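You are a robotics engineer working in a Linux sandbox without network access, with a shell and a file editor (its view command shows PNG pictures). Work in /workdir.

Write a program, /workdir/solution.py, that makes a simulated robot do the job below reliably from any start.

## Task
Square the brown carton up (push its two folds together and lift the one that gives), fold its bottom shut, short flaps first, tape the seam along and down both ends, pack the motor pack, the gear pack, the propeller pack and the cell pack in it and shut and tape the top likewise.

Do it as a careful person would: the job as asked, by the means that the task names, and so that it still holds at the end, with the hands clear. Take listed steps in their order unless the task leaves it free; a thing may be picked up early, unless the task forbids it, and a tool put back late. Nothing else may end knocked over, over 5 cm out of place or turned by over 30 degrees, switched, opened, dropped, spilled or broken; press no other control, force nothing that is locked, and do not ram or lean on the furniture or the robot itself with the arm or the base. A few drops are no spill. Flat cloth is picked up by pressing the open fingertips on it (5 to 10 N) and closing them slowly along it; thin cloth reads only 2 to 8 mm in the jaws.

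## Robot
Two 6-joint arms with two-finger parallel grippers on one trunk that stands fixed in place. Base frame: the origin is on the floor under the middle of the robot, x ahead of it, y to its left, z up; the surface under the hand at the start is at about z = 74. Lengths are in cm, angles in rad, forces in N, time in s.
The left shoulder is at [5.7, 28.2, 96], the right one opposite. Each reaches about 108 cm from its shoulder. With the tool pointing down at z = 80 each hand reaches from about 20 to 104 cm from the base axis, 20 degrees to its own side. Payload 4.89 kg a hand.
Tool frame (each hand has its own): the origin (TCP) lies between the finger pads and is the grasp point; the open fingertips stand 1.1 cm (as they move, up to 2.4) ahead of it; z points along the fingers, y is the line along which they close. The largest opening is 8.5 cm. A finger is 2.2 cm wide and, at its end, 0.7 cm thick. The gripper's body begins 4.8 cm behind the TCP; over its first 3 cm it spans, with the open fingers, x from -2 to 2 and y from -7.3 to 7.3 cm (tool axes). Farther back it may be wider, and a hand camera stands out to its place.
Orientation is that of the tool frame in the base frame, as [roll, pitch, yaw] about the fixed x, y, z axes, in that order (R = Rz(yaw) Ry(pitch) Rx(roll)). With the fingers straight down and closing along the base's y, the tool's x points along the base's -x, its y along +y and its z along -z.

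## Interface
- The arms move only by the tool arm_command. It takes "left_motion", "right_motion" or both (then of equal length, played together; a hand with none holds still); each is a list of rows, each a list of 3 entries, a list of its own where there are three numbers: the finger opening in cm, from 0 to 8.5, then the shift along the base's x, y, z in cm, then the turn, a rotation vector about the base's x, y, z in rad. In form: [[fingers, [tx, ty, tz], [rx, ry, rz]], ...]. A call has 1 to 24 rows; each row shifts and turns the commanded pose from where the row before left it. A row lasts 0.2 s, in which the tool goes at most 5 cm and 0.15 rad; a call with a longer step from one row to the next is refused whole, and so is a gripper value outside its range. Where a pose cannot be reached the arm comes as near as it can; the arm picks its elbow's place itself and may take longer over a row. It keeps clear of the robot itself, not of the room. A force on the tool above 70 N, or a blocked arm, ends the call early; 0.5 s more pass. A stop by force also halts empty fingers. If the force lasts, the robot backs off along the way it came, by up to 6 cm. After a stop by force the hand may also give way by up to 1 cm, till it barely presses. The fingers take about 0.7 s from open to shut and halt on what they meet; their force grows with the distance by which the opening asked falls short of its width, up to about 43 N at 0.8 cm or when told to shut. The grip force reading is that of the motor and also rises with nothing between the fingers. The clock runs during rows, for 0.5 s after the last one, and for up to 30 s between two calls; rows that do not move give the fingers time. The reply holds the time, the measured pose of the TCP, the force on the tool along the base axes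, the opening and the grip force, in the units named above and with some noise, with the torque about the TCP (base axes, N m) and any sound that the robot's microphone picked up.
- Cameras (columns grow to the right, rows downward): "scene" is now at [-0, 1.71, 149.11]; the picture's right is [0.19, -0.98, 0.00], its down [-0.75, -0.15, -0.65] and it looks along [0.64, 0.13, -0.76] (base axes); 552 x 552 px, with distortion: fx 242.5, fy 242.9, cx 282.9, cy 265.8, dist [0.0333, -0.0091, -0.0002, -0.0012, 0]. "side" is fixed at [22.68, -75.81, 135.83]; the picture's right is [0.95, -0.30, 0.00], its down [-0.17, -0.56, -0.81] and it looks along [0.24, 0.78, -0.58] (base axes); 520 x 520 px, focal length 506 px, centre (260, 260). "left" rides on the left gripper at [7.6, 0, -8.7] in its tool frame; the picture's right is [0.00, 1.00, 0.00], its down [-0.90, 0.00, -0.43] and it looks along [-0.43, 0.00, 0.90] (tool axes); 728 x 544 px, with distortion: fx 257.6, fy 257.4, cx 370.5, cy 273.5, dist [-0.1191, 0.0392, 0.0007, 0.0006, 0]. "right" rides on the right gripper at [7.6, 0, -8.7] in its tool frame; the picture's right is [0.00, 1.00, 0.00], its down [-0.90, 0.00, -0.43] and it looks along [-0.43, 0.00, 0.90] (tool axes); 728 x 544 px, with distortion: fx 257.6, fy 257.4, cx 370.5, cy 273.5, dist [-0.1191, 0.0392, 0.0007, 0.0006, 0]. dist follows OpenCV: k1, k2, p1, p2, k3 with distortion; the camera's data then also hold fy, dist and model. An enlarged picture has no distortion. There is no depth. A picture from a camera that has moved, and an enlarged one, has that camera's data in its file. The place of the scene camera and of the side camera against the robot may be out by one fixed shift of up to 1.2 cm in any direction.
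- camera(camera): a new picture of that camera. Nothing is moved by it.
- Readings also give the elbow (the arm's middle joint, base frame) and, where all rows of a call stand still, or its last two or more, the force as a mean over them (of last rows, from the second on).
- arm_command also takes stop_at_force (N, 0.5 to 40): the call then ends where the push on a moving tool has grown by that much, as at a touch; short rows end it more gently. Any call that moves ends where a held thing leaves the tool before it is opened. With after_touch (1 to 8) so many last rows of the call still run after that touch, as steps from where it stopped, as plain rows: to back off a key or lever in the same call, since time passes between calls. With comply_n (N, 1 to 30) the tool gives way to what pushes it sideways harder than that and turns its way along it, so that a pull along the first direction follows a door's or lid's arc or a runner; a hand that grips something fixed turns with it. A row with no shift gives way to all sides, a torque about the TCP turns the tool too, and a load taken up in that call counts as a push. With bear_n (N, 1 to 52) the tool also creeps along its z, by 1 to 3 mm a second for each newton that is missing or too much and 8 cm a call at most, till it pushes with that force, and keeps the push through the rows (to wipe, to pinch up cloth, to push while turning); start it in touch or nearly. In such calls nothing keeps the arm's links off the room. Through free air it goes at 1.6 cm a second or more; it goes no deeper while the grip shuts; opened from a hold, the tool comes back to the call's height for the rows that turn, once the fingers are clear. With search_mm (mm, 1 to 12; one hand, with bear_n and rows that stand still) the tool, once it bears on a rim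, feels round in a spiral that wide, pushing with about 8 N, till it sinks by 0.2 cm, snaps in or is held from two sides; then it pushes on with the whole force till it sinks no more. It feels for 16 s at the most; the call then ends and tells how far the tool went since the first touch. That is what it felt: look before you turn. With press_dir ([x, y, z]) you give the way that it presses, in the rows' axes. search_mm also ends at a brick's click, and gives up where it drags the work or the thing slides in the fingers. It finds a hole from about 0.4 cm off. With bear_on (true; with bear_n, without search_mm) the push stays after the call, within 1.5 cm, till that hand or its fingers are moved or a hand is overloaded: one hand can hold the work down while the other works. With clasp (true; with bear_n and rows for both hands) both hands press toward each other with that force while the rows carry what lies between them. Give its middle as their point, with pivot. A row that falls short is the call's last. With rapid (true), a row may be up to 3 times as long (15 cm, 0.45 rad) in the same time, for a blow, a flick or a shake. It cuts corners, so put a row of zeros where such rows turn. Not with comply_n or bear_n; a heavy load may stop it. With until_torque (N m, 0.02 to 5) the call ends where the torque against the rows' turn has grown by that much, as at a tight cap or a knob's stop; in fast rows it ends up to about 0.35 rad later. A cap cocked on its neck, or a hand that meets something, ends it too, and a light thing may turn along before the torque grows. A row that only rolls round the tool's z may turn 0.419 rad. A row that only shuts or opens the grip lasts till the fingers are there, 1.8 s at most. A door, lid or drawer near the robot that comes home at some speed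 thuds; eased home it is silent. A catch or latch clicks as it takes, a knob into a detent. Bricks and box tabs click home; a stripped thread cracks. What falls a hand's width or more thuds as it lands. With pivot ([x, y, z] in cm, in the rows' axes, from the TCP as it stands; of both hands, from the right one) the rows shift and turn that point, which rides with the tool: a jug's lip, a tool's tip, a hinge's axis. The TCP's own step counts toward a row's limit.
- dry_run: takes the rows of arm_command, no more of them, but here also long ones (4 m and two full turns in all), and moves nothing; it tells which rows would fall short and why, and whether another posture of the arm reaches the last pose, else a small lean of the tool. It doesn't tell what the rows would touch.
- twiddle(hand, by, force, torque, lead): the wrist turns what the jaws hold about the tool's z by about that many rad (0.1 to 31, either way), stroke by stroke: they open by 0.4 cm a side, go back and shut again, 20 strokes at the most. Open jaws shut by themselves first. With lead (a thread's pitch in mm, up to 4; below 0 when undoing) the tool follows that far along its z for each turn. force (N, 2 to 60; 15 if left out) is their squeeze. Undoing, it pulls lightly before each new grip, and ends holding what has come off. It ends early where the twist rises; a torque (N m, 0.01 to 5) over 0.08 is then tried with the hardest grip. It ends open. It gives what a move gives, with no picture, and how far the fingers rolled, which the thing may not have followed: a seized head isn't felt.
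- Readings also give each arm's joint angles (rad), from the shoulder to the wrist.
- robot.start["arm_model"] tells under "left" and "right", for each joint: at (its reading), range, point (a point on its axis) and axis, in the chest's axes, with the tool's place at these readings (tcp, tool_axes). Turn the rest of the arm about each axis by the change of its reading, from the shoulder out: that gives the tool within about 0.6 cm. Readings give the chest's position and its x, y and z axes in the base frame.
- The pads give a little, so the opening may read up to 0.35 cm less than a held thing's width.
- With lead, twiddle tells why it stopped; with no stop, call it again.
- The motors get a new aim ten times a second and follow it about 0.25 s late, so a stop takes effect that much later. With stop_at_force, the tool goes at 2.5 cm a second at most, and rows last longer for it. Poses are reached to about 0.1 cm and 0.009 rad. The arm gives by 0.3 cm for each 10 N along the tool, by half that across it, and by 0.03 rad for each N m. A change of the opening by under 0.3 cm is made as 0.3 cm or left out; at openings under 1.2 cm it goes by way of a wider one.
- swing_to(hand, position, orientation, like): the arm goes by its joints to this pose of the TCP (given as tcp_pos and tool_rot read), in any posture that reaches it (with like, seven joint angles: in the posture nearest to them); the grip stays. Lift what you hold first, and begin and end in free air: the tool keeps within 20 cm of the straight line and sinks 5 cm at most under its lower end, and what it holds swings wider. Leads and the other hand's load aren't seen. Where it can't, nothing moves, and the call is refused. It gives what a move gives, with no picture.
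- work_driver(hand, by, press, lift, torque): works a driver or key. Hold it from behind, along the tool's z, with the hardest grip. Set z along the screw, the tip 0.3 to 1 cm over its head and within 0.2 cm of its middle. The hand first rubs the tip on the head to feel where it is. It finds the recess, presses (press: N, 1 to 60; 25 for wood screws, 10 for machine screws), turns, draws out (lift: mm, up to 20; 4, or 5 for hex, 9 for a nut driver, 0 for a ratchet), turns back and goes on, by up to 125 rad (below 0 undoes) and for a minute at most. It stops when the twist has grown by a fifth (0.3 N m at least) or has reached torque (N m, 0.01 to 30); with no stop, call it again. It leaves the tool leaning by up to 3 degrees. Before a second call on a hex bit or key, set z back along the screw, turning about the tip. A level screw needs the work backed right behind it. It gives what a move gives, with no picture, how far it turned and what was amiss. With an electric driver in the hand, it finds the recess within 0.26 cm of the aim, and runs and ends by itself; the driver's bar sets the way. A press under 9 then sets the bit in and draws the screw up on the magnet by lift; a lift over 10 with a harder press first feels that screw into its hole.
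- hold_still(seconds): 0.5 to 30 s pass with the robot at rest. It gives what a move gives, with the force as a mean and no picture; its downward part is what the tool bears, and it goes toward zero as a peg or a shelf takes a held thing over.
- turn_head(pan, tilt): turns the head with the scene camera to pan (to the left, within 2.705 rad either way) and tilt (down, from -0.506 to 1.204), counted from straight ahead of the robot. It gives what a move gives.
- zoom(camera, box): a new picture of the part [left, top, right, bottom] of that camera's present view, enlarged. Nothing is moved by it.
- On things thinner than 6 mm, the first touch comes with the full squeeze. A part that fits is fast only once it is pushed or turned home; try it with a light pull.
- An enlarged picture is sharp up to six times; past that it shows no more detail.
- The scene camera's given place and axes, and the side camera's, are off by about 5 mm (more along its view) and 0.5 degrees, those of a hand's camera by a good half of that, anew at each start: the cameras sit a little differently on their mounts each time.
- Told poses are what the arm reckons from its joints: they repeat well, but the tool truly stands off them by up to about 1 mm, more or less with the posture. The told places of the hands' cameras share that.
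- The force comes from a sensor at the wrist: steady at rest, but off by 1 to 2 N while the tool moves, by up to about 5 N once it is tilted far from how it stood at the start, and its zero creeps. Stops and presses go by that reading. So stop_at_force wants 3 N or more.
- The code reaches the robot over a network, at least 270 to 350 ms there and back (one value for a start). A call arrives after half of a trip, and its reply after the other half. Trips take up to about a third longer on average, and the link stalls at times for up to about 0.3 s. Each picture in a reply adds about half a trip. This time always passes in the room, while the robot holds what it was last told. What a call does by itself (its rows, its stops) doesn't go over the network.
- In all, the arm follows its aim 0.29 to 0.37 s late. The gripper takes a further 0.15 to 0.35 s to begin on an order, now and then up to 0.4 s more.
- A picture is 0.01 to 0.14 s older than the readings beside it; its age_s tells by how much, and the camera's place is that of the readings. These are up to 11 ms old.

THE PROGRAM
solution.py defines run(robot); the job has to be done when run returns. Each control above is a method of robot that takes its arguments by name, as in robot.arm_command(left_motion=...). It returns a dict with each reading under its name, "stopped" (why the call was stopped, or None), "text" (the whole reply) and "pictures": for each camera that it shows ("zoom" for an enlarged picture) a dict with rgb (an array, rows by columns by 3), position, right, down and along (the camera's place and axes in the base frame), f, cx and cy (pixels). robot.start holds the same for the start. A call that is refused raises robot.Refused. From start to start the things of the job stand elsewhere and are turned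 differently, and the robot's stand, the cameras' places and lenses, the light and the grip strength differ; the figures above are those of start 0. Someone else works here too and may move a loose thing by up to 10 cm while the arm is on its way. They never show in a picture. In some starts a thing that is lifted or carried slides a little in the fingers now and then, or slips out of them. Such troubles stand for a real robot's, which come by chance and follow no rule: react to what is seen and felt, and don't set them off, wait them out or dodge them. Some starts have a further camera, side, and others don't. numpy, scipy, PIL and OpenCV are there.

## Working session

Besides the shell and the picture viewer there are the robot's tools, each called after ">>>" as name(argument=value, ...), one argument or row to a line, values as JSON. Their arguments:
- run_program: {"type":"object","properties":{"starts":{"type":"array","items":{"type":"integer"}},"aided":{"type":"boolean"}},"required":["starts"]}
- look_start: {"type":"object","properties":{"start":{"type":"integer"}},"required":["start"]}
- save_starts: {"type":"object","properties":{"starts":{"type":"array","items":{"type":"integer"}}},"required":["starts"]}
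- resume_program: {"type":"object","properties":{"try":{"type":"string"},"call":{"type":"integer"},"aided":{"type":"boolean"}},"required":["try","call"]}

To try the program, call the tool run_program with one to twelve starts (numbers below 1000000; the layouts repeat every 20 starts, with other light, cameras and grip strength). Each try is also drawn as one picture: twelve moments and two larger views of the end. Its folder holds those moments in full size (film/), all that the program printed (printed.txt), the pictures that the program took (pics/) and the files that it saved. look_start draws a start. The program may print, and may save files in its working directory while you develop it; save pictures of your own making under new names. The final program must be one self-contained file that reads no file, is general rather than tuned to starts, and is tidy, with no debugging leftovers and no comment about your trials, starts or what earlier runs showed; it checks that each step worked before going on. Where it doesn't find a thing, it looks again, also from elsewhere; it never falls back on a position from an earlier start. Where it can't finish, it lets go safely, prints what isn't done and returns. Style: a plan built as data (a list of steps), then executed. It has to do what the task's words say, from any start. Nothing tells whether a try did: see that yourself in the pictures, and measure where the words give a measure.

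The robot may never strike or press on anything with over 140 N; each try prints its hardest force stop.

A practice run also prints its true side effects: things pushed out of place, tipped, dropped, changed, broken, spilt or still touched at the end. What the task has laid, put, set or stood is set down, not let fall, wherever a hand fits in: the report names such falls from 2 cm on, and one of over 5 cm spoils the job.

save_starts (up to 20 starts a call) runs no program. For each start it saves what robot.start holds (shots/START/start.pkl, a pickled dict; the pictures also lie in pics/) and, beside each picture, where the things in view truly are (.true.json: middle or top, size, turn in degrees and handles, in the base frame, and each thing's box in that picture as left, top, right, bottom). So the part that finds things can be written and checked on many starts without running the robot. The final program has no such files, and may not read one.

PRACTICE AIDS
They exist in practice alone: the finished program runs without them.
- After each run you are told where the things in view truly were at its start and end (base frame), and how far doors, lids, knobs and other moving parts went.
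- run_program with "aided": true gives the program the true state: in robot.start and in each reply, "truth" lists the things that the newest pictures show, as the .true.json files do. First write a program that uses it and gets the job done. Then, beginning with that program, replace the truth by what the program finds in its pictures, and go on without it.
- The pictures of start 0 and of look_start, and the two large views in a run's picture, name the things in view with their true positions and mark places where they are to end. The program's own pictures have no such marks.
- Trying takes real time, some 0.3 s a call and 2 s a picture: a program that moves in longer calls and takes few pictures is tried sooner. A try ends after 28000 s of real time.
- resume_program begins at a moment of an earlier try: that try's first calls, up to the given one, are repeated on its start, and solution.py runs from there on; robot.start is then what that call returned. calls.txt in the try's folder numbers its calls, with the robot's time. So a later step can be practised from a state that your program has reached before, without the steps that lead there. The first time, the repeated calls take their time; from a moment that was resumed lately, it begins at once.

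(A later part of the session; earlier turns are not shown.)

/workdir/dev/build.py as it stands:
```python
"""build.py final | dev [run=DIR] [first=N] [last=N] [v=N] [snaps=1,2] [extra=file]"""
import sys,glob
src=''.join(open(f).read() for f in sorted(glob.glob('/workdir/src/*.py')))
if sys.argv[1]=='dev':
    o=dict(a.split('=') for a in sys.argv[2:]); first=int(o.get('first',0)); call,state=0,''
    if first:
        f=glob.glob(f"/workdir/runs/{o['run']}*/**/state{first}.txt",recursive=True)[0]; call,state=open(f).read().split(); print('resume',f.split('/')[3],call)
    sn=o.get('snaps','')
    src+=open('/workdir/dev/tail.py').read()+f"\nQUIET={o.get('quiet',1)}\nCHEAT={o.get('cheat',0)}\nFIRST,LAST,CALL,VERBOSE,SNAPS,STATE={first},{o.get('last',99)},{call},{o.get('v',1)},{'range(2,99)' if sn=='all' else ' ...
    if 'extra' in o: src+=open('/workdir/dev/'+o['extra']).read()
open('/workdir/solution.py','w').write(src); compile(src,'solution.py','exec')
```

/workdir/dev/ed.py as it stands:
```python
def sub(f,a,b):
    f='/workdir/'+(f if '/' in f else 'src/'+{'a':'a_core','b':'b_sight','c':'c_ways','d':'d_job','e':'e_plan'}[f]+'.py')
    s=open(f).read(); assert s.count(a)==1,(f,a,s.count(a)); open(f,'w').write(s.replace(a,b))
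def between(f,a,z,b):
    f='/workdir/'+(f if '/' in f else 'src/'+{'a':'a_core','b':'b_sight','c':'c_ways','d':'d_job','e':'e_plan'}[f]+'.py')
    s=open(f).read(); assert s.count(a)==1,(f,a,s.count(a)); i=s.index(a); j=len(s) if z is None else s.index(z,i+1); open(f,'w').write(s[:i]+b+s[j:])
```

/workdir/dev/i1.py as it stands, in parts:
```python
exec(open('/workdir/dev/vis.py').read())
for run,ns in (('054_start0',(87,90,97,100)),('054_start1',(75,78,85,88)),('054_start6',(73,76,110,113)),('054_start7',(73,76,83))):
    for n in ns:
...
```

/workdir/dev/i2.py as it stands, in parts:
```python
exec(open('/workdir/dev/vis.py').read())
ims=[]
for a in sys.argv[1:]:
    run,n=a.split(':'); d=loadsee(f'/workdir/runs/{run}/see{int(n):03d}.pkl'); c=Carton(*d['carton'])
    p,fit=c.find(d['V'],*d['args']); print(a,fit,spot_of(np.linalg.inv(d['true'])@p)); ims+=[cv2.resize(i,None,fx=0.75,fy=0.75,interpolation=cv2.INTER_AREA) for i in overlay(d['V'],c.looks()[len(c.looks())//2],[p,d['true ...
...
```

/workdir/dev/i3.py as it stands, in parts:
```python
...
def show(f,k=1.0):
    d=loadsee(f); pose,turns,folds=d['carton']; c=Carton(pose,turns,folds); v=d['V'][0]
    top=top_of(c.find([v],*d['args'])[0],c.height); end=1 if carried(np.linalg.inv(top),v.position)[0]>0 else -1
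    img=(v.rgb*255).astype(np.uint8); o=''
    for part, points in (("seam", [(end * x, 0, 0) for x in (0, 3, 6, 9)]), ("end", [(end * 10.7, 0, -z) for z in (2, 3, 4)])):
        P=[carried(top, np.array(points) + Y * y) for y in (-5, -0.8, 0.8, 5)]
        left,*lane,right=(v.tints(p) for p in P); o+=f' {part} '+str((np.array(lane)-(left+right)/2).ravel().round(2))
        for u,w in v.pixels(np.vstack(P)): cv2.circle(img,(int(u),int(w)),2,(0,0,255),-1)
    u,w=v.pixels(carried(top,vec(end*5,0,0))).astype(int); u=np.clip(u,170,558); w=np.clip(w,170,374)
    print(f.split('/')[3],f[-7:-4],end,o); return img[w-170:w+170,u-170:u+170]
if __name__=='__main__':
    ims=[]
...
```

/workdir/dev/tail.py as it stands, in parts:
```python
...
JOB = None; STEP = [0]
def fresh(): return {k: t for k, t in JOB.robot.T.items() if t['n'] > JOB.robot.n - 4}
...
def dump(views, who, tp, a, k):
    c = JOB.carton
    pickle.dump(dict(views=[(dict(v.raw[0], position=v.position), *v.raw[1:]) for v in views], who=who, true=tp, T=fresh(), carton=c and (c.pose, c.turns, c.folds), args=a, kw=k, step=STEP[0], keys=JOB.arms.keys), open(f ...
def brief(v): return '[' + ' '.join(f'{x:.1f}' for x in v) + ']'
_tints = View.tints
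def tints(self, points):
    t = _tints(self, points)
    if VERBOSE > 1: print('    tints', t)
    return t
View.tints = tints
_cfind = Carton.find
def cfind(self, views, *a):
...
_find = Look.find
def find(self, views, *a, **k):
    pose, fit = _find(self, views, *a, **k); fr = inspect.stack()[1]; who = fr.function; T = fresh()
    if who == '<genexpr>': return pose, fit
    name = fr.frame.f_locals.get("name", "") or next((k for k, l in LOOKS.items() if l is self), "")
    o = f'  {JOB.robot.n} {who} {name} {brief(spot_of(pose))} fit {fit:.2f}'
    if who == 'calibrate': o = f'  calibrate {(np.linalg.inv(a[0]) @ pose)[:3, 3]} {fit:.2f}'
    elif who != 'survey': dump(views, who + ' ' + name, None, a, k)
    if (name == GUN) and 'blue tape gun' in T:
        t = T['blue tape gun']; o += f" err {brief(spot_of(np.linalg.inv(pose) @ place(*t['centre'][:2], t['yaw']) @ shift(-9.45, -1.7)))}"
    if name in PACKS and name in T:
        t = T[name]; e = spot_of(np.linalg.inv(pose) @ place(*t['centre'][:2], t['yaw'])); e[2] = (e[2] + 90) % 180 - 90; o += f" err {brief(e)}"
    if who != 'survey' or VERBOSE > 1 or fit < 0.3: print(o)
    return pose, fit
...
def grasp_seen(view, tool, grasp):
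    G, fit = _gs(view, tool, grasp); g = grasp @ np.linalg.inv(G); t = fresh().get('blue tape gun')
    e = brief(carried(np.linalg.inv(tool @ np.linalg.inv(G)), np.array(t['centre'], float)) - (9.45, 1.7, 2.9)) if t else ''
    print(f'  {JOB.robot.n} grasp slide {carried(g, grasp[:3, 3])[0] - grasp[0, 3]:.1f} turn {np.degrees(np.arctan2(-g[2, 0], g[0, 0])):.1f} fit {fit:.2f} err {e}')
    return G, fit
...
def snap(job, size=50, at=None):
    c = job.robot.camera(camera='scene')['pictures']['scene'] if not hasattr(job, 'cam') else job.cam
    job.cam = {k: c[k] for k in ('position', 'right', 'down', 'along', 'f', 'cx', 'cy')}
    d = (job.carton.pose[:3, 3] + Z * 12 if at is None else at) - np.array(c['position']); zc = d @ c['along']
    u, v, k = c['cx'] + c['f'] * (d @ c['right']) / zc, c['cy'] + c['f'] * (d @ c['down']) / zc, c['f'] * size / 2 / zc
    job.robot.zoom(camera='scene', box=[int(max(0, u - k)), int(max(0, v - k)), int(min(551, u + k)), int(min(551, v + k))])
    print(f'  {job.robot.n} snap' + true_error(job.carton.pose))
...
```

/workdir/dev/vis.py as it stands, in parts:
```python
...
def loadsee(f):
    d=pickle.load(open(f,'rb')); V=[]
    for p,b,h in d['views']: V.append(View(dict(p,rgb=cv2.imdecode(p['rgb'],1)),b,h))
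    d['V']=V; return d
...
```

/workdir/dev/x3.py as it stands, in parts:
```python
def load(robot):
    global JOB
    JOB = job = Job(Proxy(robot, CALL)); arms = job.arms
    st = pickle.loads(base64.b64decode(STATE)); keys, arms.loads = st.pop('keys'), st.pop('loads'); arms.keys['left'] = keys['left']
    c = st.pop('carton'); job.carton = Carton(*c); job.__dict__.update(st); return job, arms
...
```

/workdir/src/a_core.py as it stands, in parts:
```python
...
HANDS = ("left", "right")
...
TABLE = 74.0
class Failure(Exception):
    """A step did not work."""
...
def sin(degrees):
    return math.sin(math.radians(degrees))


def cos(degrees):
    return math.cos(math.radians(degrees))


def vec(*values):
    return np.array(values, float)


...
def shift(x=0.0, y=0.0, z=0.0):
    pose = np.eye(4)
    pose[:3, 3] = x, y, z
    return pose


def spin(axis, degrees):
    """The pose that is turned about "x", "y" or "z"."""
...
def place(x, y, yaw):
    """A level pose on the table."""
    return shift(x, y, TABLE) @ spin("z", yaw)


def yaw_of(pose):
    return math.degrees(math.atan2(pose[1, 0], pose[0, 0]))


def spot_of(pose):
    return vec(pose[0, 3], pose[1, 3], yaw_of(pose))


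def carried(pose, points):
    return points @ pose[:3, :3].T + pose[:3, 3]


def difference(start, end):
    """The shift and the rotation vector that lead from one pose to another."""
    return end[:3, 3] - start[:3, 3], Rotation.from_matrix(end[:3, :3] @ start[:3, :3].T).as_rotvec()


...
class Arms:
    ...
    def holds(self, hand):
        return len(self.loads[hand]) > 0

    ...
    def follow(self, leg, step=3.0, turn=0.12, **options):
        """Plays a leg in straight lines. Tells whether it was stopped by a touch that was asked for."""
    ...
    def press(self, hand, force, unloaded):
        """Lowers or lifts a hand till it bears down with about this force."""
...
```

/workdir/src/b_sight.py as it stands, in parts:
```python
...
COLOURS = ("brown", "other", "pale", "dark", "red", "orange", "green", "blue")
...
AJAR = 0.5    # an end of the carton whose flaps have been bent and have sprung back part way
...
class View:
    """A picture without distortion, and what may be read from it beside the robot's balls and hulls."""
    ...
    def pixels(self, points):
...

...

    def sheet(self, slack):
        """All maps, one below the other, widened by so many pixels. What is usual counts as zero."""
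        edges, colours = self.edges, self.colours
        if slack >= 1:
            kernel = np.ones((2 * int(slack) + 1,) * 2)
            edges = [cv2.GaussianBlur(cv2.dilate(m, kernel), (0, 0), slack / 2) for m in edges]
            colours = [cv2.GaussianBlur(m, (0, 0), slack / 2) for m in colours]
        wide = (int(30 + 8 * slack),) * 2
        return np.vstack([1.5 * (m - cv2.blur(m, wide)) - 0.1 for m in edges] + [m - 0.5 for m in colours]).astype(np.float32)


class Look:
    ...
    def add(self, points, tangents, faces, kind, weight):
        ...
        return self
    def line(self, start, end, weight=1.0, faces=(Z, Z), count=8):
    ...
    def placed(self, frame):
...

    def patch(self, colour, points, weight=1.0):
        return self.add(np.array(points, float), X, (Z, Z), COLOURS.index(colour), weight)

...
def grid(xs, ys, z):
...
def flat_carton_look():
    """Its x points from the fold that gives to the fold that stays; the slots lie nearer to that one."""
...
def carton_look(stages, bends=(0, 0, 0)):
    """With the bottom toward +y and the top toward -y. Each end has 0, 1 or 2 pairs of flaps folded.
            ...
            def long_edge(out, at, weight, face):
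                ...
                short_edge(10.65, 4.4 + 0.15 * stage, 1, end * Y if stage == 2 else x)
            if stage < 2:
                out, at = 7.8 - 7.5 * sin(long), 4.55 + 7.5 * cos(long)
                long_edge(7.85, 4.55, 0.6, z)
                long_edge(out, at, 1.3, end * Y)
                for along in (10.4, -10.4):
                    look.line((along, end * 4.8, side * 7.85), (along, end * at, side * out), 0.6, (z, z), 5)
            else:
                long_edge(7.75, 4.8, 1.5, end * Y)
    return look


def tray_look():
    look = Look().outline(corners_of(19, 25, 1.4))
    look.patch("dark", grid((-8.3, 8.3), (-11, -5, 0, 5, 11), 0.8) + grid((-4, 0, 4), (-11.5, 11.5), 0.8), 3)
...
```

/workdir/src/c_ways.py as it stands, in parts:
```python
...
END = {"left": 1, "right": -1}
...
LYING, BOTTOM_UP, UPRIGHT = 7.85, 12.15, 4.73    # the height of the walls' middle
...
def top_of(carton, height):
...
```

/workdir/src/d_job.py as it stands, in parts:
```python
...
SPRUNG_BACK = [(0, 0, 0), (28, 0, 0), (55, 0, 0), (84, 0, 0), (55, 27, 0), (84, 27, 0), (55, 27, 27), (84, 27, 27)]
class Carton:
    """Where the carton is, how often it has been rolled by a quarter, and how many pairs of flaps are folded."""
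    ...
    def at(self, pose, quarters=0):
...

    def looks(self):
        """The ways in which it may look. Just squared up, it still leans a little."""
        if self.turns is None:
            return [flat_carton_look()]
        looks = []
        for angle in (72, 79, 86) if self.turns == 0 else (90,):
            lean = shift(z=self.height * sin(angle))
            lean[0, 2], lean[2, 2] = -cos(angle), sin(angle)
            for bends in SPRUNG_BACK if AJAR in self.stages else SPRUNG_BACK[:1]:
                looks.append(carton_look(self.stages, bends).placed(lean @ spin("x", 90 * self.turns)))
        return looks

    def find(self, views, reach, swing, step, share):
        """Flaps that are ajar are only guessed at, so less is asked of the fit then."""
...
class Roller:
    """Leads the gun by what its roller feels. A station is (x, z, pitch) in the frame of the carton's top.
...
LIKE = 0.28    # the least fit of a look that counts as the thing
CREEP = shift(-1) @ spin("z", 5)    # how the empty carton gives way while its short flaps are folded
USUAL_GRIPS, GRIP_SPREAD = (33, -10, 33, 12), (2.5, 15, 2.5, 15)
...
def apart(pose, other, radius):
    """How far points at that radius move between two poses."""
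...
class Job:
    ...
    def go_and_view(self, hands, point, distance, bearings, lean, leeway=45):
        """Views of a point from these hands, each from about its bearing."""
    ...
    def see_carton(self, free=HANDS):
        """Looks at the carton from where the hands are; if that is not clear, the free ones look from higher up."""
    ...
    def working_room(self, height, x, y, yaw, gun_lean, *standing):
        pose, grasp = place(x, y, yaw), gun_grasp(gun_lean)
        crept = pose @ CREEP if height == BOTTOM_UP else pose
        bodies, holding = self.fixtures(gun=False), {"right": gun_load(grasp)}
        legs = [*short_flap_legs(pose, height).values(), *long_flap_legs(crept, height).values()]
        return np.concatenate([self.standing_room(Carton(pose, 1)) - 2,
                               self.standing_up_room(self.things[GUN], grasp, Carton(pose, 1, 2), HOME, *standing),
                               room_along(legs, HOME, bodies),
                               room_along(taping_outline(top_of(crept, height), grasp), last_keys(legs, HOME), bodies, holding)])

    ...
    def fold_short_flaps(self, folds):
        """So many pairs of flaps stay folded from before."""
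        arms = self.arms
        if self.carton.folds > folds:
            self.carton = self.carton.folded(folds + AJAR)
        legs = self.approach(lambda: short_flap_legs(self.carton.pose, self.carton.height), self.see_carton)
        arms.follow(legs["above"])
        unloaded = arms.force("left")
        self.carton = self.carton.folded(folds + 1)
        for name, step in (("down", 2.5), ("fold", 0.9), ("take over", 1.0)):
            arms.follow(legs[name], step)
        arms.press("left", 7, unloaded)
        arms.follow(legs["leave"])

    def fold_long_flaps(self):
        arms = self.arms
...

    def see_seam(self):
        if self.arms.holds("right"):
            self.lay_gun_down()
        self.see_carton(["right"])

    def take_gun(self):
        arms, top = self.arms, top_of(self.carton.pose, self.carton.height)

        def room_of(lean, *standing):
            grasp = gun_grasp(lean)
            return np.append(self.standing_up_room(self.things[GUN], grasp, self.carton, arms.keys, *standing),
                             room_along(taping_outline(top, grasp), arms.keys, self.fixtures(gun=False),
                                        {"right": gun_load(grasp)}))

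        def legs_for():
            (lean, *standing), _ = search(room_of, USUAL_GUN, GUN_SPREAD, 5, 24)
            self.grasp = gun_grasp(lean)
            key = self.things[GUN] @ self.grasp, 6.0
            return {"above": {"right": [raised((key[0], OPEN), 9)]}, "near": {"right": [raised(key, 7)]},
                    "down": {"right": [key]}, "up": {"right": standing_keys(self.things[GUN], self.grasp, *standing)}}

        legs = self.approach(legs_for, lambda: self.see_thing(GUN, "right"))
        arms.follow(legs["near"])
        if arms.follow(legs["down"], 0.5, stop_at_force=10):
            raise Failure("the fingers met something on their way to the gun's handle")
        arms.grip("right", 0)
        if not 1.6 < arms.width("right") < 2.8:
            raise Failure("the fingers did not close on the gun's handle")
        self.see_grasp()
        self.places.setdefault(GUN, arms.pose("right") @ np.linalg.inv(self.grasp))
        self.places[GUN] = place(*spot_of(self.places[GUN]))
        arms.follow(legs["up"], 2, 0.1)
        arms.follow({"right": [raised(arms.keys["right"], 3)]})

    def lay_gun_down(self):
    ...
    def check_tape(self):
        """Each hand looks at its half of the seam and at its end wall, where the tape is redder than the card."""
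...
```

View /workdir/pics/m.png

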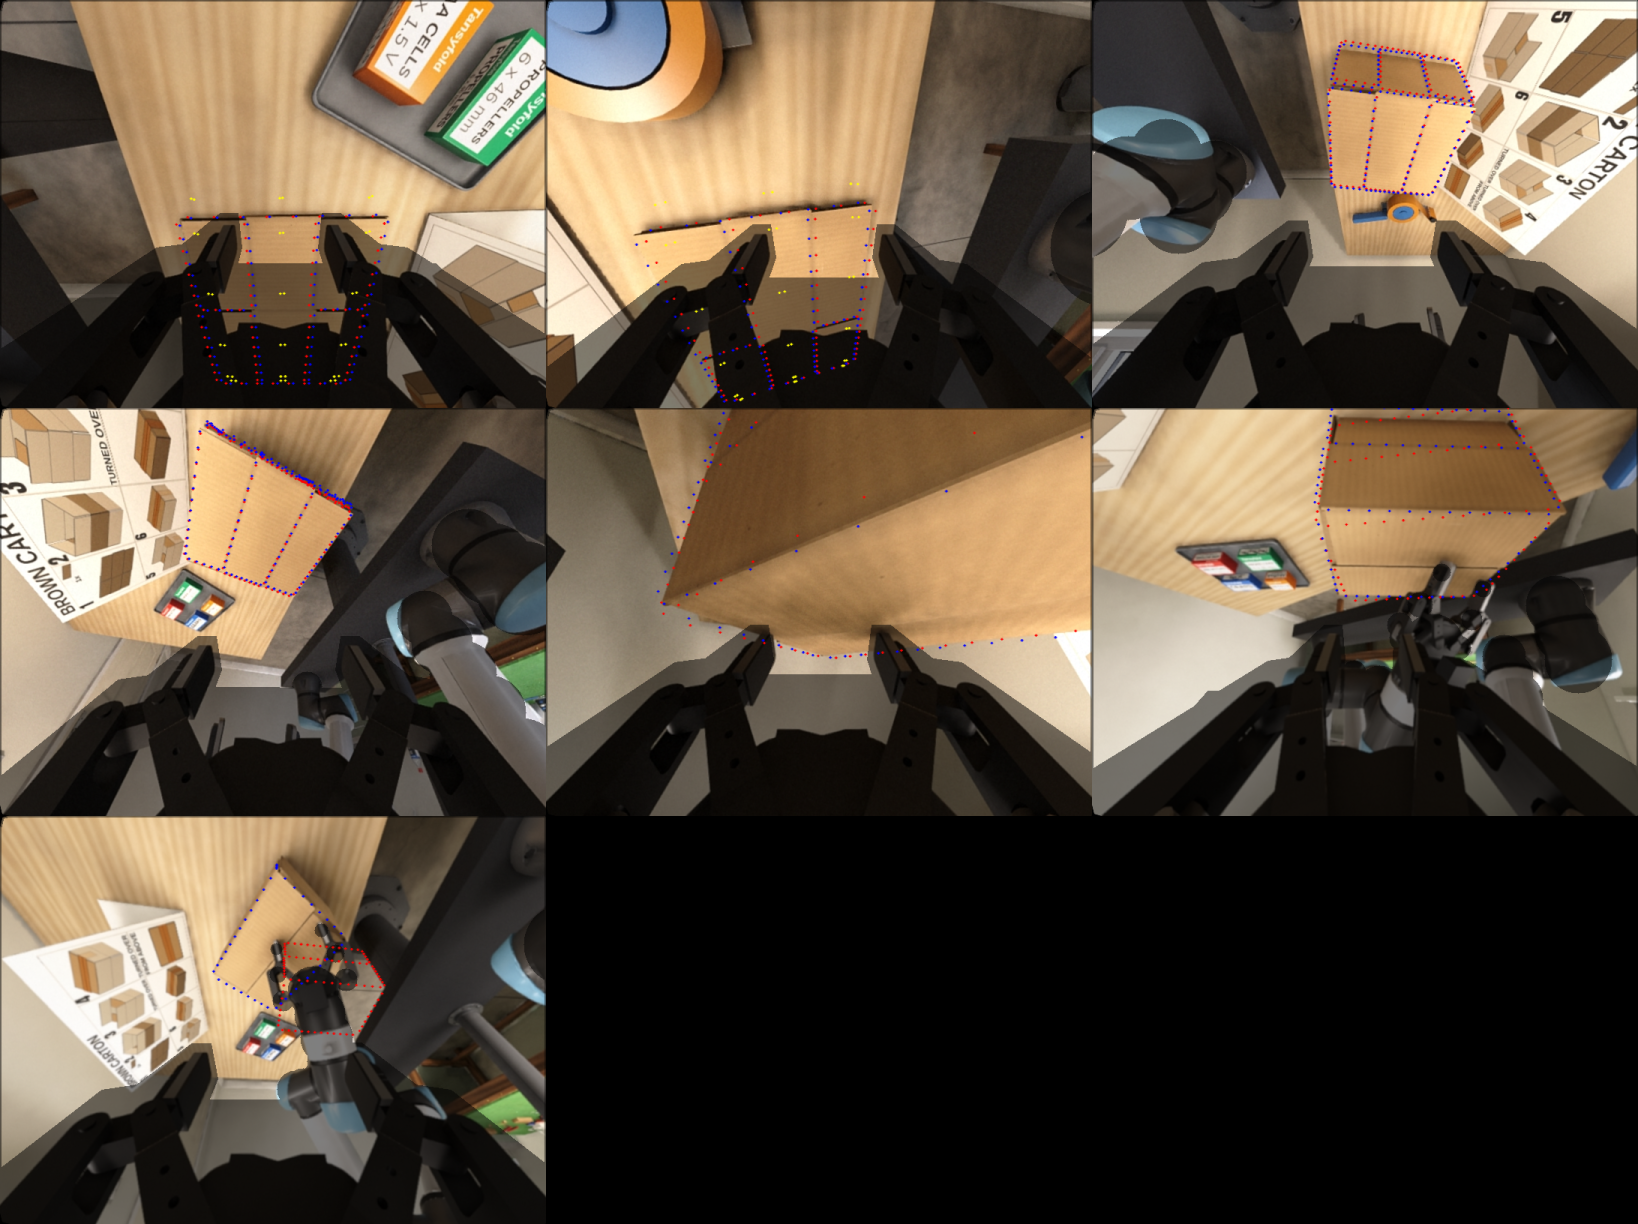

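```bash
cd /workdir && cat > dev/i4.py <<'EOF'
"""i4.py TAG [filter expr]: carton looks on all recorded views"""
exec(open('/workdir/dev/vis.py').read())
from multiprocessing import Pool
cv2.setNumThreads(1)
def meta(f):
    d=pickle.load(open(f,'rb'))
    return None if d['who']!='carton' or d['true'] is None else (f,d['carton'][1],d['carton'][2],d['args'][0],d['step'],len(d['views']),spot_of(np.linalg.inv(d['true'])@d['carton'][0]))
def one(m):
    d=loadsee(m[0]); c=Carton(*d['carton']); inv=np.linalg.inv(d['true'])
    if np.abs(m[6]).max()>15: c=c.at(d['true']@place(1,1,3)@shift(z=-TABLE))
    p,fit=c.find(d['V'],*d['args']); return (*m,spot_of(inv@p),fit)
def report(R):
    for k in sorted({(str(r[1]),r[2],r[3]) for r in R}):
        S=[r for r in R if (str(r[1]),r[2],r[3])==k]; E=np.array([r[7] for r in S]); F=np.array([r[8] for r in S])
        print(k,len(S),'mean',np.median(E,0).round(1),'p90',np.percentile(abs(E),90,axis=0).round(1),'max',abs(E).max(0).round(1),'fit',np.percentile(F,[0,10,50]).round(2))
if __name__=='__main__':
    M=[m for m in map(meta,sorted(glob.glob('/workdir/runs/05[48]_*/see*.pkl')+glob.glob('/workdir/runs/0[6-9]*/see*.pkl'))) if m]
    bad=lambda m:(m[0].split('/')[3],int(m[0][-7:-4]))
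    M=[m for m in M if not (bad(m)[0] in('054_start0','054_start1','054_start6','054_start7') and bad(m)[1]>70) and not (bad(m)[0]=='058_start19' and bad(m)[1]>150) and not(bad(m)[0]=='058_start11' and bad(m)[1]>50)]
    if len(sys.argv)>2: M=[m for m in M if eval(sys.argv[2],dict(f=m[0],turns=m[1],folds=m[2],reach=m[3],step=m[4]))]
    R=Pool(2).map(one,M,4); pickle.dump(R,open(f'/tmp/i4_{sys.argv[1]}.pkl','wb')); report(R)
    for r in R:
        if abs(r[7][:2]).max()>0.9 or abs(r[7][2])>3.5: print(r[0][14:],r[1:4],r[7].round(1),round(r[8],2))
EOF
time python3 dev/i4.py base
```

```text
('0', 0, 6) 22 mean [-0.  -0.1  0.1] p90 [0.2 0.3 1.5] max [0.5 0.3 2. ] fit [0.35 0.39 0.46]
('0', 0, 14) 1 mean [ 0.4 -0.1 -1. ] p90 [0.4 0.1 1. ] max [0.4 0.1 1. ] fit [0.19 0.19 0.19]
('1', 0, 6) 38 mean [-0.   0.1  0.6] p90 [0.3 0.2 1.6] max [0.6 0.3 2.2] fit [0.3  0.35 0.42]
('1', 1, 6) 24 mean [-0.4  0.1  1.4] p90 [0.5 0.2 2.5] max [0.6 0.2 2.8] fit [0.36 0.37 0.41]
('1', 2, 3) 32 mean [ 0.  -0.1 -0.5] p90 [0.4 0.5 2.7] max [0.5 0.6 3.2] fit [0.15 0.3  0.39]
('1', 2, 6) 48 mean [-0.1 -0.1 -0.1] p90 [0.4 0.3 1.9] max [0.6 0.6 6.5] fit [0.28 0.35 0.49]
('1', 2, 14) 3 mean [  3.   17.5 -53.2] p90 [ 4.6 17.5 56.6] max [ 5.  17.5 57.5] fit [0.31 0.33 0.37]
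('2', 2, 6) 13 mean [-0.4 -0.  -1.2] p90 [0.5 0.1 2.3] max [0.7 0.2 3.6] fit [0.36 0.4  0.47]
('3', 2, 6) 38 mean [-0.   0.1 -0.8] p90 [0.4 0.3 3.2] max [0.5 0.3 3.3] fit [0.29 0.33 0.53]
('3', 3, 6) 12 mean [ 0.2 -0.1 -0.4] p90 [0.3 0.2 1.2] max [0.4 0.2 1.2] fit [0.39 0.4  0.44]
('3', 4, 3) 26 mean [ 0.1  0.1 -0.6] p90 [0.4 0.3 2.3] max [0.5 0.4 3.8] fit [0.24 0.27 0.36]
('3', 4, 6) 18 mean [ 0.2 -0.1 -0.4] p90 [0.3 0.3 1.2] max [0.5 0.4 1.6] fit [0.29 0.31 0.35]
('None', 0, 6) 29 mean [-0.   0.3 -0. ] p90 [0.4 0.7 1.2] max [0.5 4.  2. ] fit [0.29 0.31 0.34]
('None', 0, 14) 1 mean [ 0.2  0.4 -0.3] p90 [0.2 0.4 0.3] max [0.2 0.4 0.3] fit [0.31 0.31 0.31]
054_start3/see163.pkl (2, 2, 6) [-0.7  0.  -3.6] 0.4
054_start5/see011.pkl (None, 0, 6) [ 0.2  1.2 -0.3] 0.39
058_start10/see009.pkl (None, 0, 6) [ 0.4  1.4 -0. ] 0.31
058_start11/see022.pkl (None, 0, 6) [-0.   4.  -0.2] 0.43
058_start15/see330.pkl (3, 4, 3) [-0.1  0.3  3.8] 0.37
058_start19/see068.pkl (1, 2, 6) [-0.5  0.6  6.5] 0.28
058_start19/see070.pkl (1, 2, 14) [  3.   17.5 -57.5] 0.31
058_start19/see082.pkl (1, 2, 14) [  2.5   7.  -36.8] 0.38
058_start19/see146.pkl (1, 2, 14) [  5.   17.5 -53.2] 0.37
real	3m26.968s
user	5m50.046s
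sys	0m56.932s
```

```bash
cd /workdir && cat > /tmp/p1.py <<'EOF'
exec(open('/workdir/dev/ed.py').read())
sub('b','''                long_edge(7.75, 4.8, 1.5, end * Y)
''','''                long_edge(7.75, 4.8, 1.5, end * Y)
                for across, weight in ((0.1, 0.5), (2.4, 0.6)):    # the seam, or the tape's edge
                    look.line((-10.3, end * 4.9, side * across), (10.3, end * 4.9, side * across), weight, (end * Y,) * 2, 12)
                look.patch("brown", [(side * 7, end * 4.9, across) for across in (-5.5, 5.5)], 0.6, end * Y)
        look.patch("brown", grid((-8, -3, 3, 8), (-3, 3), side * 7.85), 1, z)
''')
sub('b','''    def patch(self, colour, points, weight=1.0):
        return self.add(np.array(points, float), X, (Z, Z), COLOURS.index(colour), weight)''','''    def patch(self, colour, points, weight=1.0, face=Z):
        return self.add(np.array(points, float), X, (face, face), COLOURS.index(colour), weight)''')
between('d','    def looks(self):','    def find(self','''    def looks(self):
        """The ways in which it may look. Its corners never stay quite square, least of all just after squaring."""
        if self.turns is None:
            return [flat_carton_look()]
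        looks = []
        for angle in (72, 79, 86) if self.turns == 0 else (87.5 if self.folds else 89.5,):
            skew = np.eye(4)
            skew[0, 2], skew[2, 2] = -cos(angle), sin(angle)
            frame = shift(z=self.height * sin(angle)) @ spin("x", 90 * self.turns) @ skew
            looks += [carton_look(self.stages, bends).placed(frame) for bends in SPRUNG_BACK[:None if AJAR in self.stages else 1]]
        return looks

''')
EOF
python3 /tmp/p1.py && time python3 dev/i4.py a 'turns is not None'
```

```text
('0', 0, 6) 22 mean [-0.  -0.1  0.3] p90 [0.2 0.3 1.5] max [0.4 0.3 1.8] fit [0.35 0.39 0.46]
('0', 0, 14) 1 mean [ 0.4 -0.1 -1.1] p90 [0.4 0.1 1.1] max [0.4 0.1 1.1] fit [0.21 0.21 0.21]
('1', 0, 6) 38 mean [-0.   0.1  0.5] p90 [0.3 0.2 1.5] max [0.6 0.3 2.7] fit [0.31 0.36 0.41]
('1', 1, 6) 24 mean [-0.1  0.1  0. ] p90 [0.2 0.1 1.1] max [0.2 0.2 1.3] fit [0.36 0.39 0.43]
('1', 2, 3) 32 mean [-0.1 -0.   0. ] p90 [0.3 0.3 0.9] max [0.4 0.4 1.3] fit [0.25 0.36 0.41]
('1', 2, 6) 48 mean [ 0.  -0.1 -0.7] p90 [0.3 0.2 1.8] max [0.7 0.5 3.2] fit [0.26 0.29 0.41]
('1', 2, 14) 3 mean [ 1.2  8.1 12.7] p90 [ 7.2 15.7 23.1] max [ 8.3 17.6 25.2] fit [0.18 0.19 0.23]
('2', 2, 6) 13 mean [-0.1  0.  -0.4] p90 [0.2 0.2 1.8] max [0.4 0.2 1.9] fit [0.4  0.42 0.51]
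('3', 2, 6) 38 mean [-0.   0.1  0.3] p90 [0.3 0.2 1.8] max [0.5 0.4 2.3] fit [0.33 0.41 0.55]
('3', 3, 6) 12 mean [-0.1  0.   0.2] p90 [0.2 0.1 0.8] max [0.2 0.2 1. ] fit [0.28 0.33 0.4 ]
('3', 4, 3) 26 mean [-0.1  0.  -0.4] p90 [0.4 0.2 0.8] max [0.4 0.4 1.2] fit [0.32 0.34 0.41]
('3', 4, 6) 18 mean [-0.  -0.  -0.6] p90 [0.4 0.2 1.4] max [0.5 1.  4.4] fit [0.27 0.27 0.31]
058_start10/see291.pkl (3, 4, 6) [0.5 1.  4.4] 0.29
058_start19/see070.pkl (1, 2, 14) [ 2.6 17.6 12.7] 0.23
058_start19/see082.pkl (1, 2, 14) [-8.3  8.1 25.2] 0.23
058_start19/see146.pkl (1, 2, 14) [  1.2   2.4 -14.7] 0.18
real	3m34.841s
user	6m6.532s
sys	0m56.144s
```

```bash
cd /workdir && grep -n "def see_carton" -A14 src/d_job.py && grep -n "def check_tape" -A14 src/d_job.py && cat > dev/i5.py <<'EOF'
exec(open('/workdir/dev/vis.py').read())
for a in sys.argv[1:]:
    run,n=a.split(':'); d=loadsee(f'/workdir/runs/{run}/see{int(n):03d}.pkl'); c=Carton(*d['carton']).at(d['true']); L=c.looks()[0]
    print(a,[ (L.fit([v],d['true'],np.zeros((1,4)),0.15).ravel()/L.marks[:,13].sum()).round(2) for v in d['V']], [(round(f,2),spot_of(np.linalg.inv(d['true'])@p)) for p,f in (c.find(d['V'],4,12,1,0.25),)])
EOF
python3 dev/i5.py 058_start19:70 058_start19:82 058_start19:146 058_start19:68 058_start10:291 058_start11:40
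```

```text
233:    def see_carton(self, free=HANDS):
234-        """Looks at the carton from where the hands are; if that is not clear, the free ones look from higher up."""
235-        carton = self.carton
236-        pose, fit = carton.find(self.views(*HANDS), 6, 15, 1.0, 0.15)
237-        if fit < LIKE or apart(pose, carton.pose, 10) > 4:
238-            middle = carton.pose[:3, 3] + Z * (carton.height + carton.over)
239-            bearings = [yaw_of(carton.pose) + 90 - 90 * END[hand] for hand in free]
240-            pose, fit = carton.find(self.go_and_view(free, middle, 38, bearings, 20), 14, 45, 1.2, 0.25)
241-            if fit < 0.8 * LIKE:
242-                raise Failure("the carton is not to be seen as it should be")
243-        self.carton = carton.at(pose)
244-        return apart(pose, carton.pose, 10)
245-
246-    def see_thing(self, name, hand):
247-        """Looks from where the hand is, then from above the thing's last place, then all over the table."""
529:    def check_tape(self):
530-        """Each hand looks at its half of the seam and at its end wall, where the tape is redder than the card."""
531-        top = top_of(self.carton.pose, self.carton.height)
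532-        for hand in HANDS:
533-            end = END[hand]
534-            view, = self.go_and_view([hand], carried(top, vec(8 * end, 0, -1)), 26, [yaw_of(top) + 90 - 90 * end], 25, 12)
535-            top = top_of(self.carton.find([view], 3, 8, 0.8, 0.15)[0], self.carton.height)
536-            for part, points in (("seam", [(end * x, 0, 0) for x in (0, 3, 6, 9)]), ("end", [(end * 10.7, 0, -z) for z in (2, 3, 4)])):
537-                left, *lane, right = (view.tints(carried(top, np.array(points) + Y * y)) for y in (-5, -0.8, 0.8, 5))
538-                if np.mean(abs(np.array(lane) - (left + right) / 2) > 0.05) < 0.8:
539-                    raise Failure(f"the tape is missing on the {hand} {part}")
540-
541-    # ---- packing
542-
543-    def find_packs(self):
058_start19:70 [array([0.09, 0.37])] [(np.float64(0.24), array([0.06, 0.12, 0.53]))]
058_start19:82 [array([0.07, 0.14])] [(np.float64(0.33), array([-0.09,  0.13,  0.88]))]
058_start19:146 [array([0.04, 0.25])] [(np.float64(0.18), array([  1.19,   2.34, -14.6 ]))]
058_start19:68 [array([0.05, 0.28]), array([0.22, 0.5 ])] [(np.float64(0.37), array([-0.03, -0.09,  0.35]))]
058_start10:291 [array([-0.01,  0.32]), array([0., 0.])] [(np.float64(0.29), array([0.47, 1.03, 4.35]))]
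058_start11:40 [array([0.01, 0.54]), array([-0.03,  0.54])] [(np.float64(0.21), array([ 0.38, -0.09, -1.06]))]
```

```bash
cd /workdir && cat > /tmp/p1.py <<'EOF'
exec(open('/workdir/dev/ed.py').read())
between('d','    def see_carton(self','    def see_thing','''    def see_carton(self, free=HANDS, in_doubt=False):
        """Looks from where the hands are. Unless that clearly shows the expected, the free ones also look from higher up."""
        carton, views = self.carton, self.views(*HANDS)
        pose, fit = carton.find(views, 6, 15, 1.0, 0.15)
        if in_doubt or fit < LIKE or apart(pose, carton.pose, 10) > 1.8:
            middle = carton.pose[:3, 3] + Z * (carton.height + carton.over)
            bearings = [yaw_of(carton.pose) + bearing for bearing in ((0, 180) if free == HANDS else (-105,))]
            views += self.go_and_view(free, middle, 36, bearings, 25)
            pose, fit = carton.find(views, 5, 12, 1.0, 0.3)
            if free == HANDS:
                elsewhere, better = carton.find(views, 15, 45, 1.2, 0.3)
                pose, fit = (elsewhere, better) if better > fit + 0.03 else (pose, fit)
            if fit < 0.6 * LIKE:
                raise Failure("the carton is not to be seen as it should be")
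        self.carton = carton.at(pose)
        return apart(pose, carton.pose, 10)

''')
between('d','    def see_seam(self):','    def take_gun','''    def see_seam(self):
        if self.arms.holds("right"):
            self.lay_gun_down()
        self.see_carton(["right"], np.linalg.norm(difference(self.carton.pose, self.arms.pose("right"))[0][:2]) > 15)

''')
sub('d','''        arms.press("left", 7, unloaded)
        arms.follow(legs["leave"])
''','''        arms.press("left", 7, unloaded)
        arms.follow(legs["leave"])
        self.carton = self.carton.at(self.carton.pose @ CREEP[self.carton.height])
''')
sub('d','''CREEP = shift(-1) @ spin("z", 5)    # how the empty carton gives way while its short flaps are folded''',
'''CREEP = {BOTTOM_UP: shift(-1) @ spin("z", 5), UPRIGHT: shift()}    # how the carton gives way as its short flaps are folded''')
sub('d','''        crept = pose @ CREEP if height == BOTTOM_UP else pose
''','''        crept = pose @ CREEP[height]
''')
between('b','    def tints(self','    def sheet','''    def shades(self, points):
        """At each point, how much more red than blue there is and the log of the brightness; NaN out of view."""
        red, green, blue = cv2.split(cv2.blur(self.rgb, (3, 3)))
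        u, v = self.pixels(points).astype(np.float32).T[:, None]
        return np.array([cv2.remap(np.where(self.open, shade, np.float32("nan")), u, v, cv2.INTER_NEAREST, borderValue=math.nan)[0]
                         for shade in ((red - blue) / (red + blue + 0.05), np.log(red + green + blue + 0.1))])

''')
between('d','    def check_tape(self):','    # ---- packing','''    def check_tape(self):
        """Each hand looks at its half of the seam and at its end wall. The tape is redder than the card, or it gleams."""
        top = top_of(self.carton.pose, self.carton.height)
        for hand in HANDS:
            end = END[hand]
            view, = self.go_and_view([hand], carried(top, vec(16 * end, 0, -1)), 24, [yaw_of(top) + 90 - 90 * end], 12, 12)
            top = top_of(self.carton.find([view], 3, 8, 0.8, 0.15)[0], self.carton.height)
            for part, points in (("seam", [(end * x, 0, 0) for x in (1, 3.5, 6, 8.5)]),
                                 ("end", [(end * 10.7, 0, -z) for z in (2.2, 3.1, 4)])):
                left, *lane, right = (view.shades(carried(top, np.array(points) + Y * y)) for y in (-5, -1.2, 0, 1.2, 5))
                redder, brighter = (np.array(lane) - (left + right) / 2).transpose(1, 0, 2)
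                if np.any(((redder > 0.07) | (brighter > 0.15)).sum(0) < 2):
                    raise Failure(f"the tape is missing on the {hand} {part}")

''')
s=open('/workdir/dev/tail.py').read()
i=s.index('_tints = View.tints'); j=s.index('_cfind =')
open('/workdir/dev/tail.py','w').write(s[:i]+s[j:])
sub('dev/i3.py','''[(end * x, 0, 0) for x in (0, 3, 6, 9)]''','''[(end * x, 0, 0) for x in (1,3.5,6,8.5)]''')
sub('dev/i3.py','(2, 3, 4)','(2.2,3.1,4)'); sub('dev/i3.py','(-5, -0.8, 0.8, 5)','(-5,-1.2,0,1.2,5)')
sub('dev/i3.py','''(v.tints(p) for p in P); o+=f' {part} '+str((np.array(lane)-(left+right)/2).ravel().round(2))''','''(v.shades(p) for p in P); r,b=(np.array(lane)-(left+right)/2).transpose(1,0,2); o+=f' {part} {np.median(r,0)} {np.median(b,0)}'+(' MISSING' if np.any(((r>0.07)|(b>0.15)).sum(0)<2) else '')''')
EOF
python3 /tmp/p1.py && python3 dev/i3.py; ls runs/058_start10/state26*; python3 dev/build.py dev run=058_start10 first=26 last=27 v=2; cat dev/x8.py
```

```text
058_start0 138 -1  seam [0.24 0.22 0.21 0.23] [-0.09 -0.09 -0.09 -0.12] end [0.18 0.16 0.17] [0.37 0.4  0.24]
058_start0 313 -1  seam [0.2  0.17 0.18 0.23] [-0.11 -0.05 -0.06 -0.1 ] end [0.13 0.12 0.11] [0.53 0.5  0.46]
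058_start7 133 -1  seam [0.25 0.23 0.22 0.27] [-0.14 -0.14 -0.13 -0.16] end [0.22 0.22 0.2 ] [ 0.02  0.02 -0.02]
058_start7 213 -1  seam [0.23 0.21 0.21 0.26] [-0.14 -0.14 -0.13 -0.16] end [0.07 0.08 0.14] [0.19 0.19 0.12]
058_start7 426 -1  seam [0.23 0.19 0.2  0.24] [-0.14 -0.08 -0.1  -0.13] end [0.16 0.15 0.15] [0.26 0.25 0.18]
058_start7 502 -1  seam [0.22 0.19 0.2  0.25] [-0.12 -0.09 -0.1  -0.14] end [0.16 0.17 0.17] [0.31 0.21 0.16]
058_start14 132 1  seam [0.05 0.1  0.19 0.27] [ 0.08  0.04 -0.04 -0.1 ] end [0.29 0.27 0.27] [-0.12 -0.09 -0.09]
058_start14 241 1  seam [0.07 0.11 0.2  0.27] [ 0.07  0.03 -0.06 -0.11] end [0.28 0.27 0.27] [-0.12 -0.1  -0.09]
058_start12 131 1  seam [0.15 0.21 0.28 0.33] [-0.03 -0.07 -0.13 -0.18] end [0.24 0.23 0.23] [-0.07 -0.06 -0.05]
058_start12 133 -1  seam [0.27 0.23 0.23 0.22] [-0.15 -0.13 -0.14 -0.11] end [0.2  0.23 0.21] [ 0.21  0.03 -0.01]
058_start12 311 1  seam [0.2  0.19 0.26 0.31] [-0.07 -0.06 -0.13 -0.12] end [0.23 0.22 0.22] [-0.05 -0.05 -0.03]
058_start12 313 -1  seam [0.24 0.2  0.22 0.23] [-0.13 -0.07 -0.09 -0.11] end [0.21 0.21 0.19] [ 0.01 -0.02  0.01]
runs/058_start10/state26.txt
runs/058_start10/state26_299.txt
resume 058_start10 258

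def peek():
    j = JOB; snap(j, 40); j.robot.camera(camera='left')
    t = fresh().get('blue tape gun')
    if t: print('   gun centre', brief(carried(np.linalg.inv(j.arms.pose("right") @ np.linalg.inv(j.grasp)), np.array(t['centre'], float)) - (9.45, 1.7, 2.9)))
_tw = Roller.tape_wall
def tw(self, end, *a):
    peek()
    if end < 0:
        self.move((-13.2, -1.2, 35)); self.move((-14, -1.2, 35)); peek(); raise Stop
    _tw(self, end, *a); peek()
Roller.tape_wall = tw
_tt = Roller.tape_top
def tt(self, *a):
    _tt(self, *a); peek()
Roller.tape_top = tt
```

```bash
cd /workdir && python3 - <<'EOF'
exec(open('/workdir/dev/ed.py').read())
sub('d','((redder > 0.07) | (brighter > 0.15)).sum(0) < 2','(redder + np.maximum(0, brighter) > 0.08).sum(0) < 2')
EOF
cat > dev/x8.py <<'EOF'

def peek():
    j = JOB; snap(j, 30, carried(j.carton.pose, vec(10, 0, 10))); j.robot.camera(camera='left')
    t = fresh().get('blue tape gun')
    if t: print('   gun centre', brief(carried(np.linalg.inv(j.arms.pose("right") @ np.linalg.inv(j.grasp)), np.array(t['centre'], float)) - (9.45, 1.7, 2.9)))
    JOB.see_grasp0 = grasp_seen(j.views("right")[0], j.arms.pose("right"), j.grasp)
_tt = Roller.tape_top
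def tt(self, *a):
    peek()
    try: _tt(self, *a)
    except Failure: pass
    peek(); raise Stop
Roller.tape_top = tt
EOF
python3 - <<'EOF'
import pickle,base64,glob
for f in glob.glob('/workdir/runs/058_start*/state*.txt'): pass
EOF
python3 dev/build.py dev run=058_start10 first=26 last=27 v=2 extra=x8.py
```

```text
resume 058_start10 258
```

>>> resume_program(
  try="058_start10",
  call=258,
  aided=true,
)

```text
start 10: the program ran to its end; ended at 648 s after 31 calls; force stops 0; side effects: kit carton back top is still touched; kit carton front top is still touched; kit gun is still touched; picture: runs/059_start10/film.png
truly, at the start (base frame, cm): brown carton middle [52.4, -9.2, 74.2], turned -82.0 degrees; motor pack middle [52.7, 19.3, 75.9], turned 49.0 degrees; brown carton inside top [48.5, -9.7, 81.8], turned -82.0 degrees; gear pack middle [59.5, 13.4, 75.7], turned 49.0 degrees; propeller pack middle [60.6, 28.4, 75.6], turned 49.0 degrees; cell pack middle [67.4, 22.5, 76.0], turned 49.0 degrees; packing tray middle [60.0, 20.9, 74.7], turned -41.0 degrees; brown carton back wall middle [54.4, -24.1, 75.1], turned to 178.0 degrees (shut 90.0, open 0.0); brown carton back top flap middle [62.7, -22.9, 75.1], turned to 0.0 degrees (shut 90.0, open 0.0); brown carton back bottom flap middle [46.1, -25.2, 75.1], turned to 0.0 degrees (shut 90.0, open 0.0); brown carton front top flap middle [60.7, -8.1, 74.2], turned to 0.0 degrees (shut 90.0, open 0.0); brown carton left wall middle [52.0, -6.2, 74.8], turned to 2.0 degrees (shut 90.0, open 0.0); brown carton left top flap middle [59.9, -5.1, 74.8], turned to 0.0 degrees (shut 90.0, open 0.0); brown carton front bottom flap middle [44.1, -10.4, 74.2], turned to 0.0 degrees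 (shut 90.0, open 0.0); brown carton left bottom flap middle [44.1, -7.3, 74.8], turned to 0.0 degrees (shut 90.0, open 0.0)
truly, at the end (base frame, cm): brown carton middle [61.8, -26.0, 78.7], turned -125.0 degrees; motor pack middle [58.0, -18.1, 76.2], turned 54.0 degrees; gear pack middle [52.4, -25.9, 76.0], turned 54.0 degrees; propeller pack middle [58.1, -18.1, 78.9], turned 54.0 degrees; cell pack middle [52.4, -25.9, 78.9], turned 54.0 degrees; brown carton right top flap middle [51.3, -27.3, 82.9], turned to 89.8 degrees (shut 90.0, open 0.0); brown carton back top flap middle [52.1, -19.8, 83.3], turned to 89.8 degrees (shut 90.0, open 0.0); brown carton front top flap middle [58.7, -23.8, 83.3], turned to 90.1 degrees (shut 90.0, open 0.0); brown carton right wall middle [49.2, -30.5, 78.7], turned to 87.6 degrees (shut 90.0, open 0.0); blue tape gun middle [62.0, -11.4, 99.0], turned 61.0 degrees; brown carton back wall middle [48.9, -17.6, 78.7], turned to 92.4 degrees (shut 90.0, open 0.0); brown carton left top flap middle [59.5, -16.3, 82.9], turned to 89.8 degrees (shut 90.0, open 0.0); brown carton back bottom flap middle [52.1, -19.8, 74.2], turned to 90.0 degrees (shut 90.0, open 0.0); brown carton front bottom flap middle [58.7, -23.8, 74.2], turned to 90.0 degrees (shut 90.0, open 0.0); brown carton left bottom flap middle [59.5, -16.3, 74.5], turned to 89.7 degrees (shut 90.0, open 0.0); brown carton left wall middle [61.6, -13.1, 78.7], turned to 87.6 degrees (shut 90.0, open 0.0)
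truly, parts that move: brown carton back wall turns from 90 (shut) to 0 (open) degrees: 178 at the start, 45 to 178 on the way, 92.4 at the end; brown carton back top flap turns from 90 (shut) to 0 (open) degrees: 0 at the start, 0 to 89.8 on the way, 89.8 at the end; brown carton back bottom flap turns from 90 (shut) to 0 (open) degrees: 0 at the start, -13.7 to 90.3 on the way, 90 at the end; brown carton front top flap turns from 90 (shut) to 0 (open) degrees: 0 at the start, -14 to 90.3 on the way, 90.1 at the end; brown carton left wall turns from 90 (shut) to 0 (open) degrees: 2 at the start, 2 to 135 on the way, 87.6 at the end; brown carton left top flap turns from 90 (shut) to 0 (open) degrees: 0 at the start, 0 to 92.6 on the way, 89.8 at the end; brown carton front bottom flap turns from 90 (shut) to 0 (open) degrees: 0 at the start, 0 to 90.3 on the way, 90 at the end; brown carton left bottom flap turns from 90 (shut) to 0 (open) degrees: 0 at the start, 0 to 90.1 on the way, 89.7 at the end
dyaw -0.2 bbf=90 btf=90 bw=92 fbf=90 ftf=90 lbf=90 ltf=90 rtf=90 rw=88
   gun centre [0.3 0.2 -0.2]
  279 grasp slide 0.4 turn 1.5 fit 0.53 err [-0.1 0.2 -0.0]
  280 639s move:1055 r1 l[-0.7 -0.6 10.0] R[6.7 2.4 1.5]w2.23 [10.  1. 90.]
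  281 640s move:1055 r1 l[-0.7 -0.6 9.9] R[7.2 2.5 0.5]w2.23 [10.    0.93 90.  ]
  282 642s move:1055 r2 l[0.1 -0.4 10.4] R[7.8 2.3 1.8]w2.33 [ 9.2   0.81 89.  ]
  283 643s move:1055 r1 l[-0.3 -0.8 10.0] R[7.9 3.1 3.9]w2.33 [ 9.2   0.74 89.  ]
  284 644s move:1055 r3 l[-0.9 -0.7 10.5] R[8.9 3.2 2.4]w2.52 [ 7.6  0.7 87. ]
  285 645s move:1055 r1 l[-1.3 -1.5 10.1] R[8.4 3.6 5.2]w2.52 [ 7.6   0.66 87.  ]
  286 647s move:1055 r2 l[-3.3 -0.9 10.9] R[8.8 3.0 2.1]w2.64 [ 6.    0.64 86.  ]
  287 snap F[-0.72 -7.74  4.7 ] B[-0.9   7.65  4.7 ] L[ 9.9 -0.4  4.7] R[-11.46   0.24   4.7 ] dyaw -1.2 bbf=90 btf=90 bw=92 fbf=90 ftf=90 lbf=90 ltf=90 lw=88 rtf=90 rw=88
   gun centre [-0.0 0.9 -0.2]
  289 grasp slide -0.9 turn 10.0 fit 0.29 err [0.9 0.9 0.8]
END @289 647s
```

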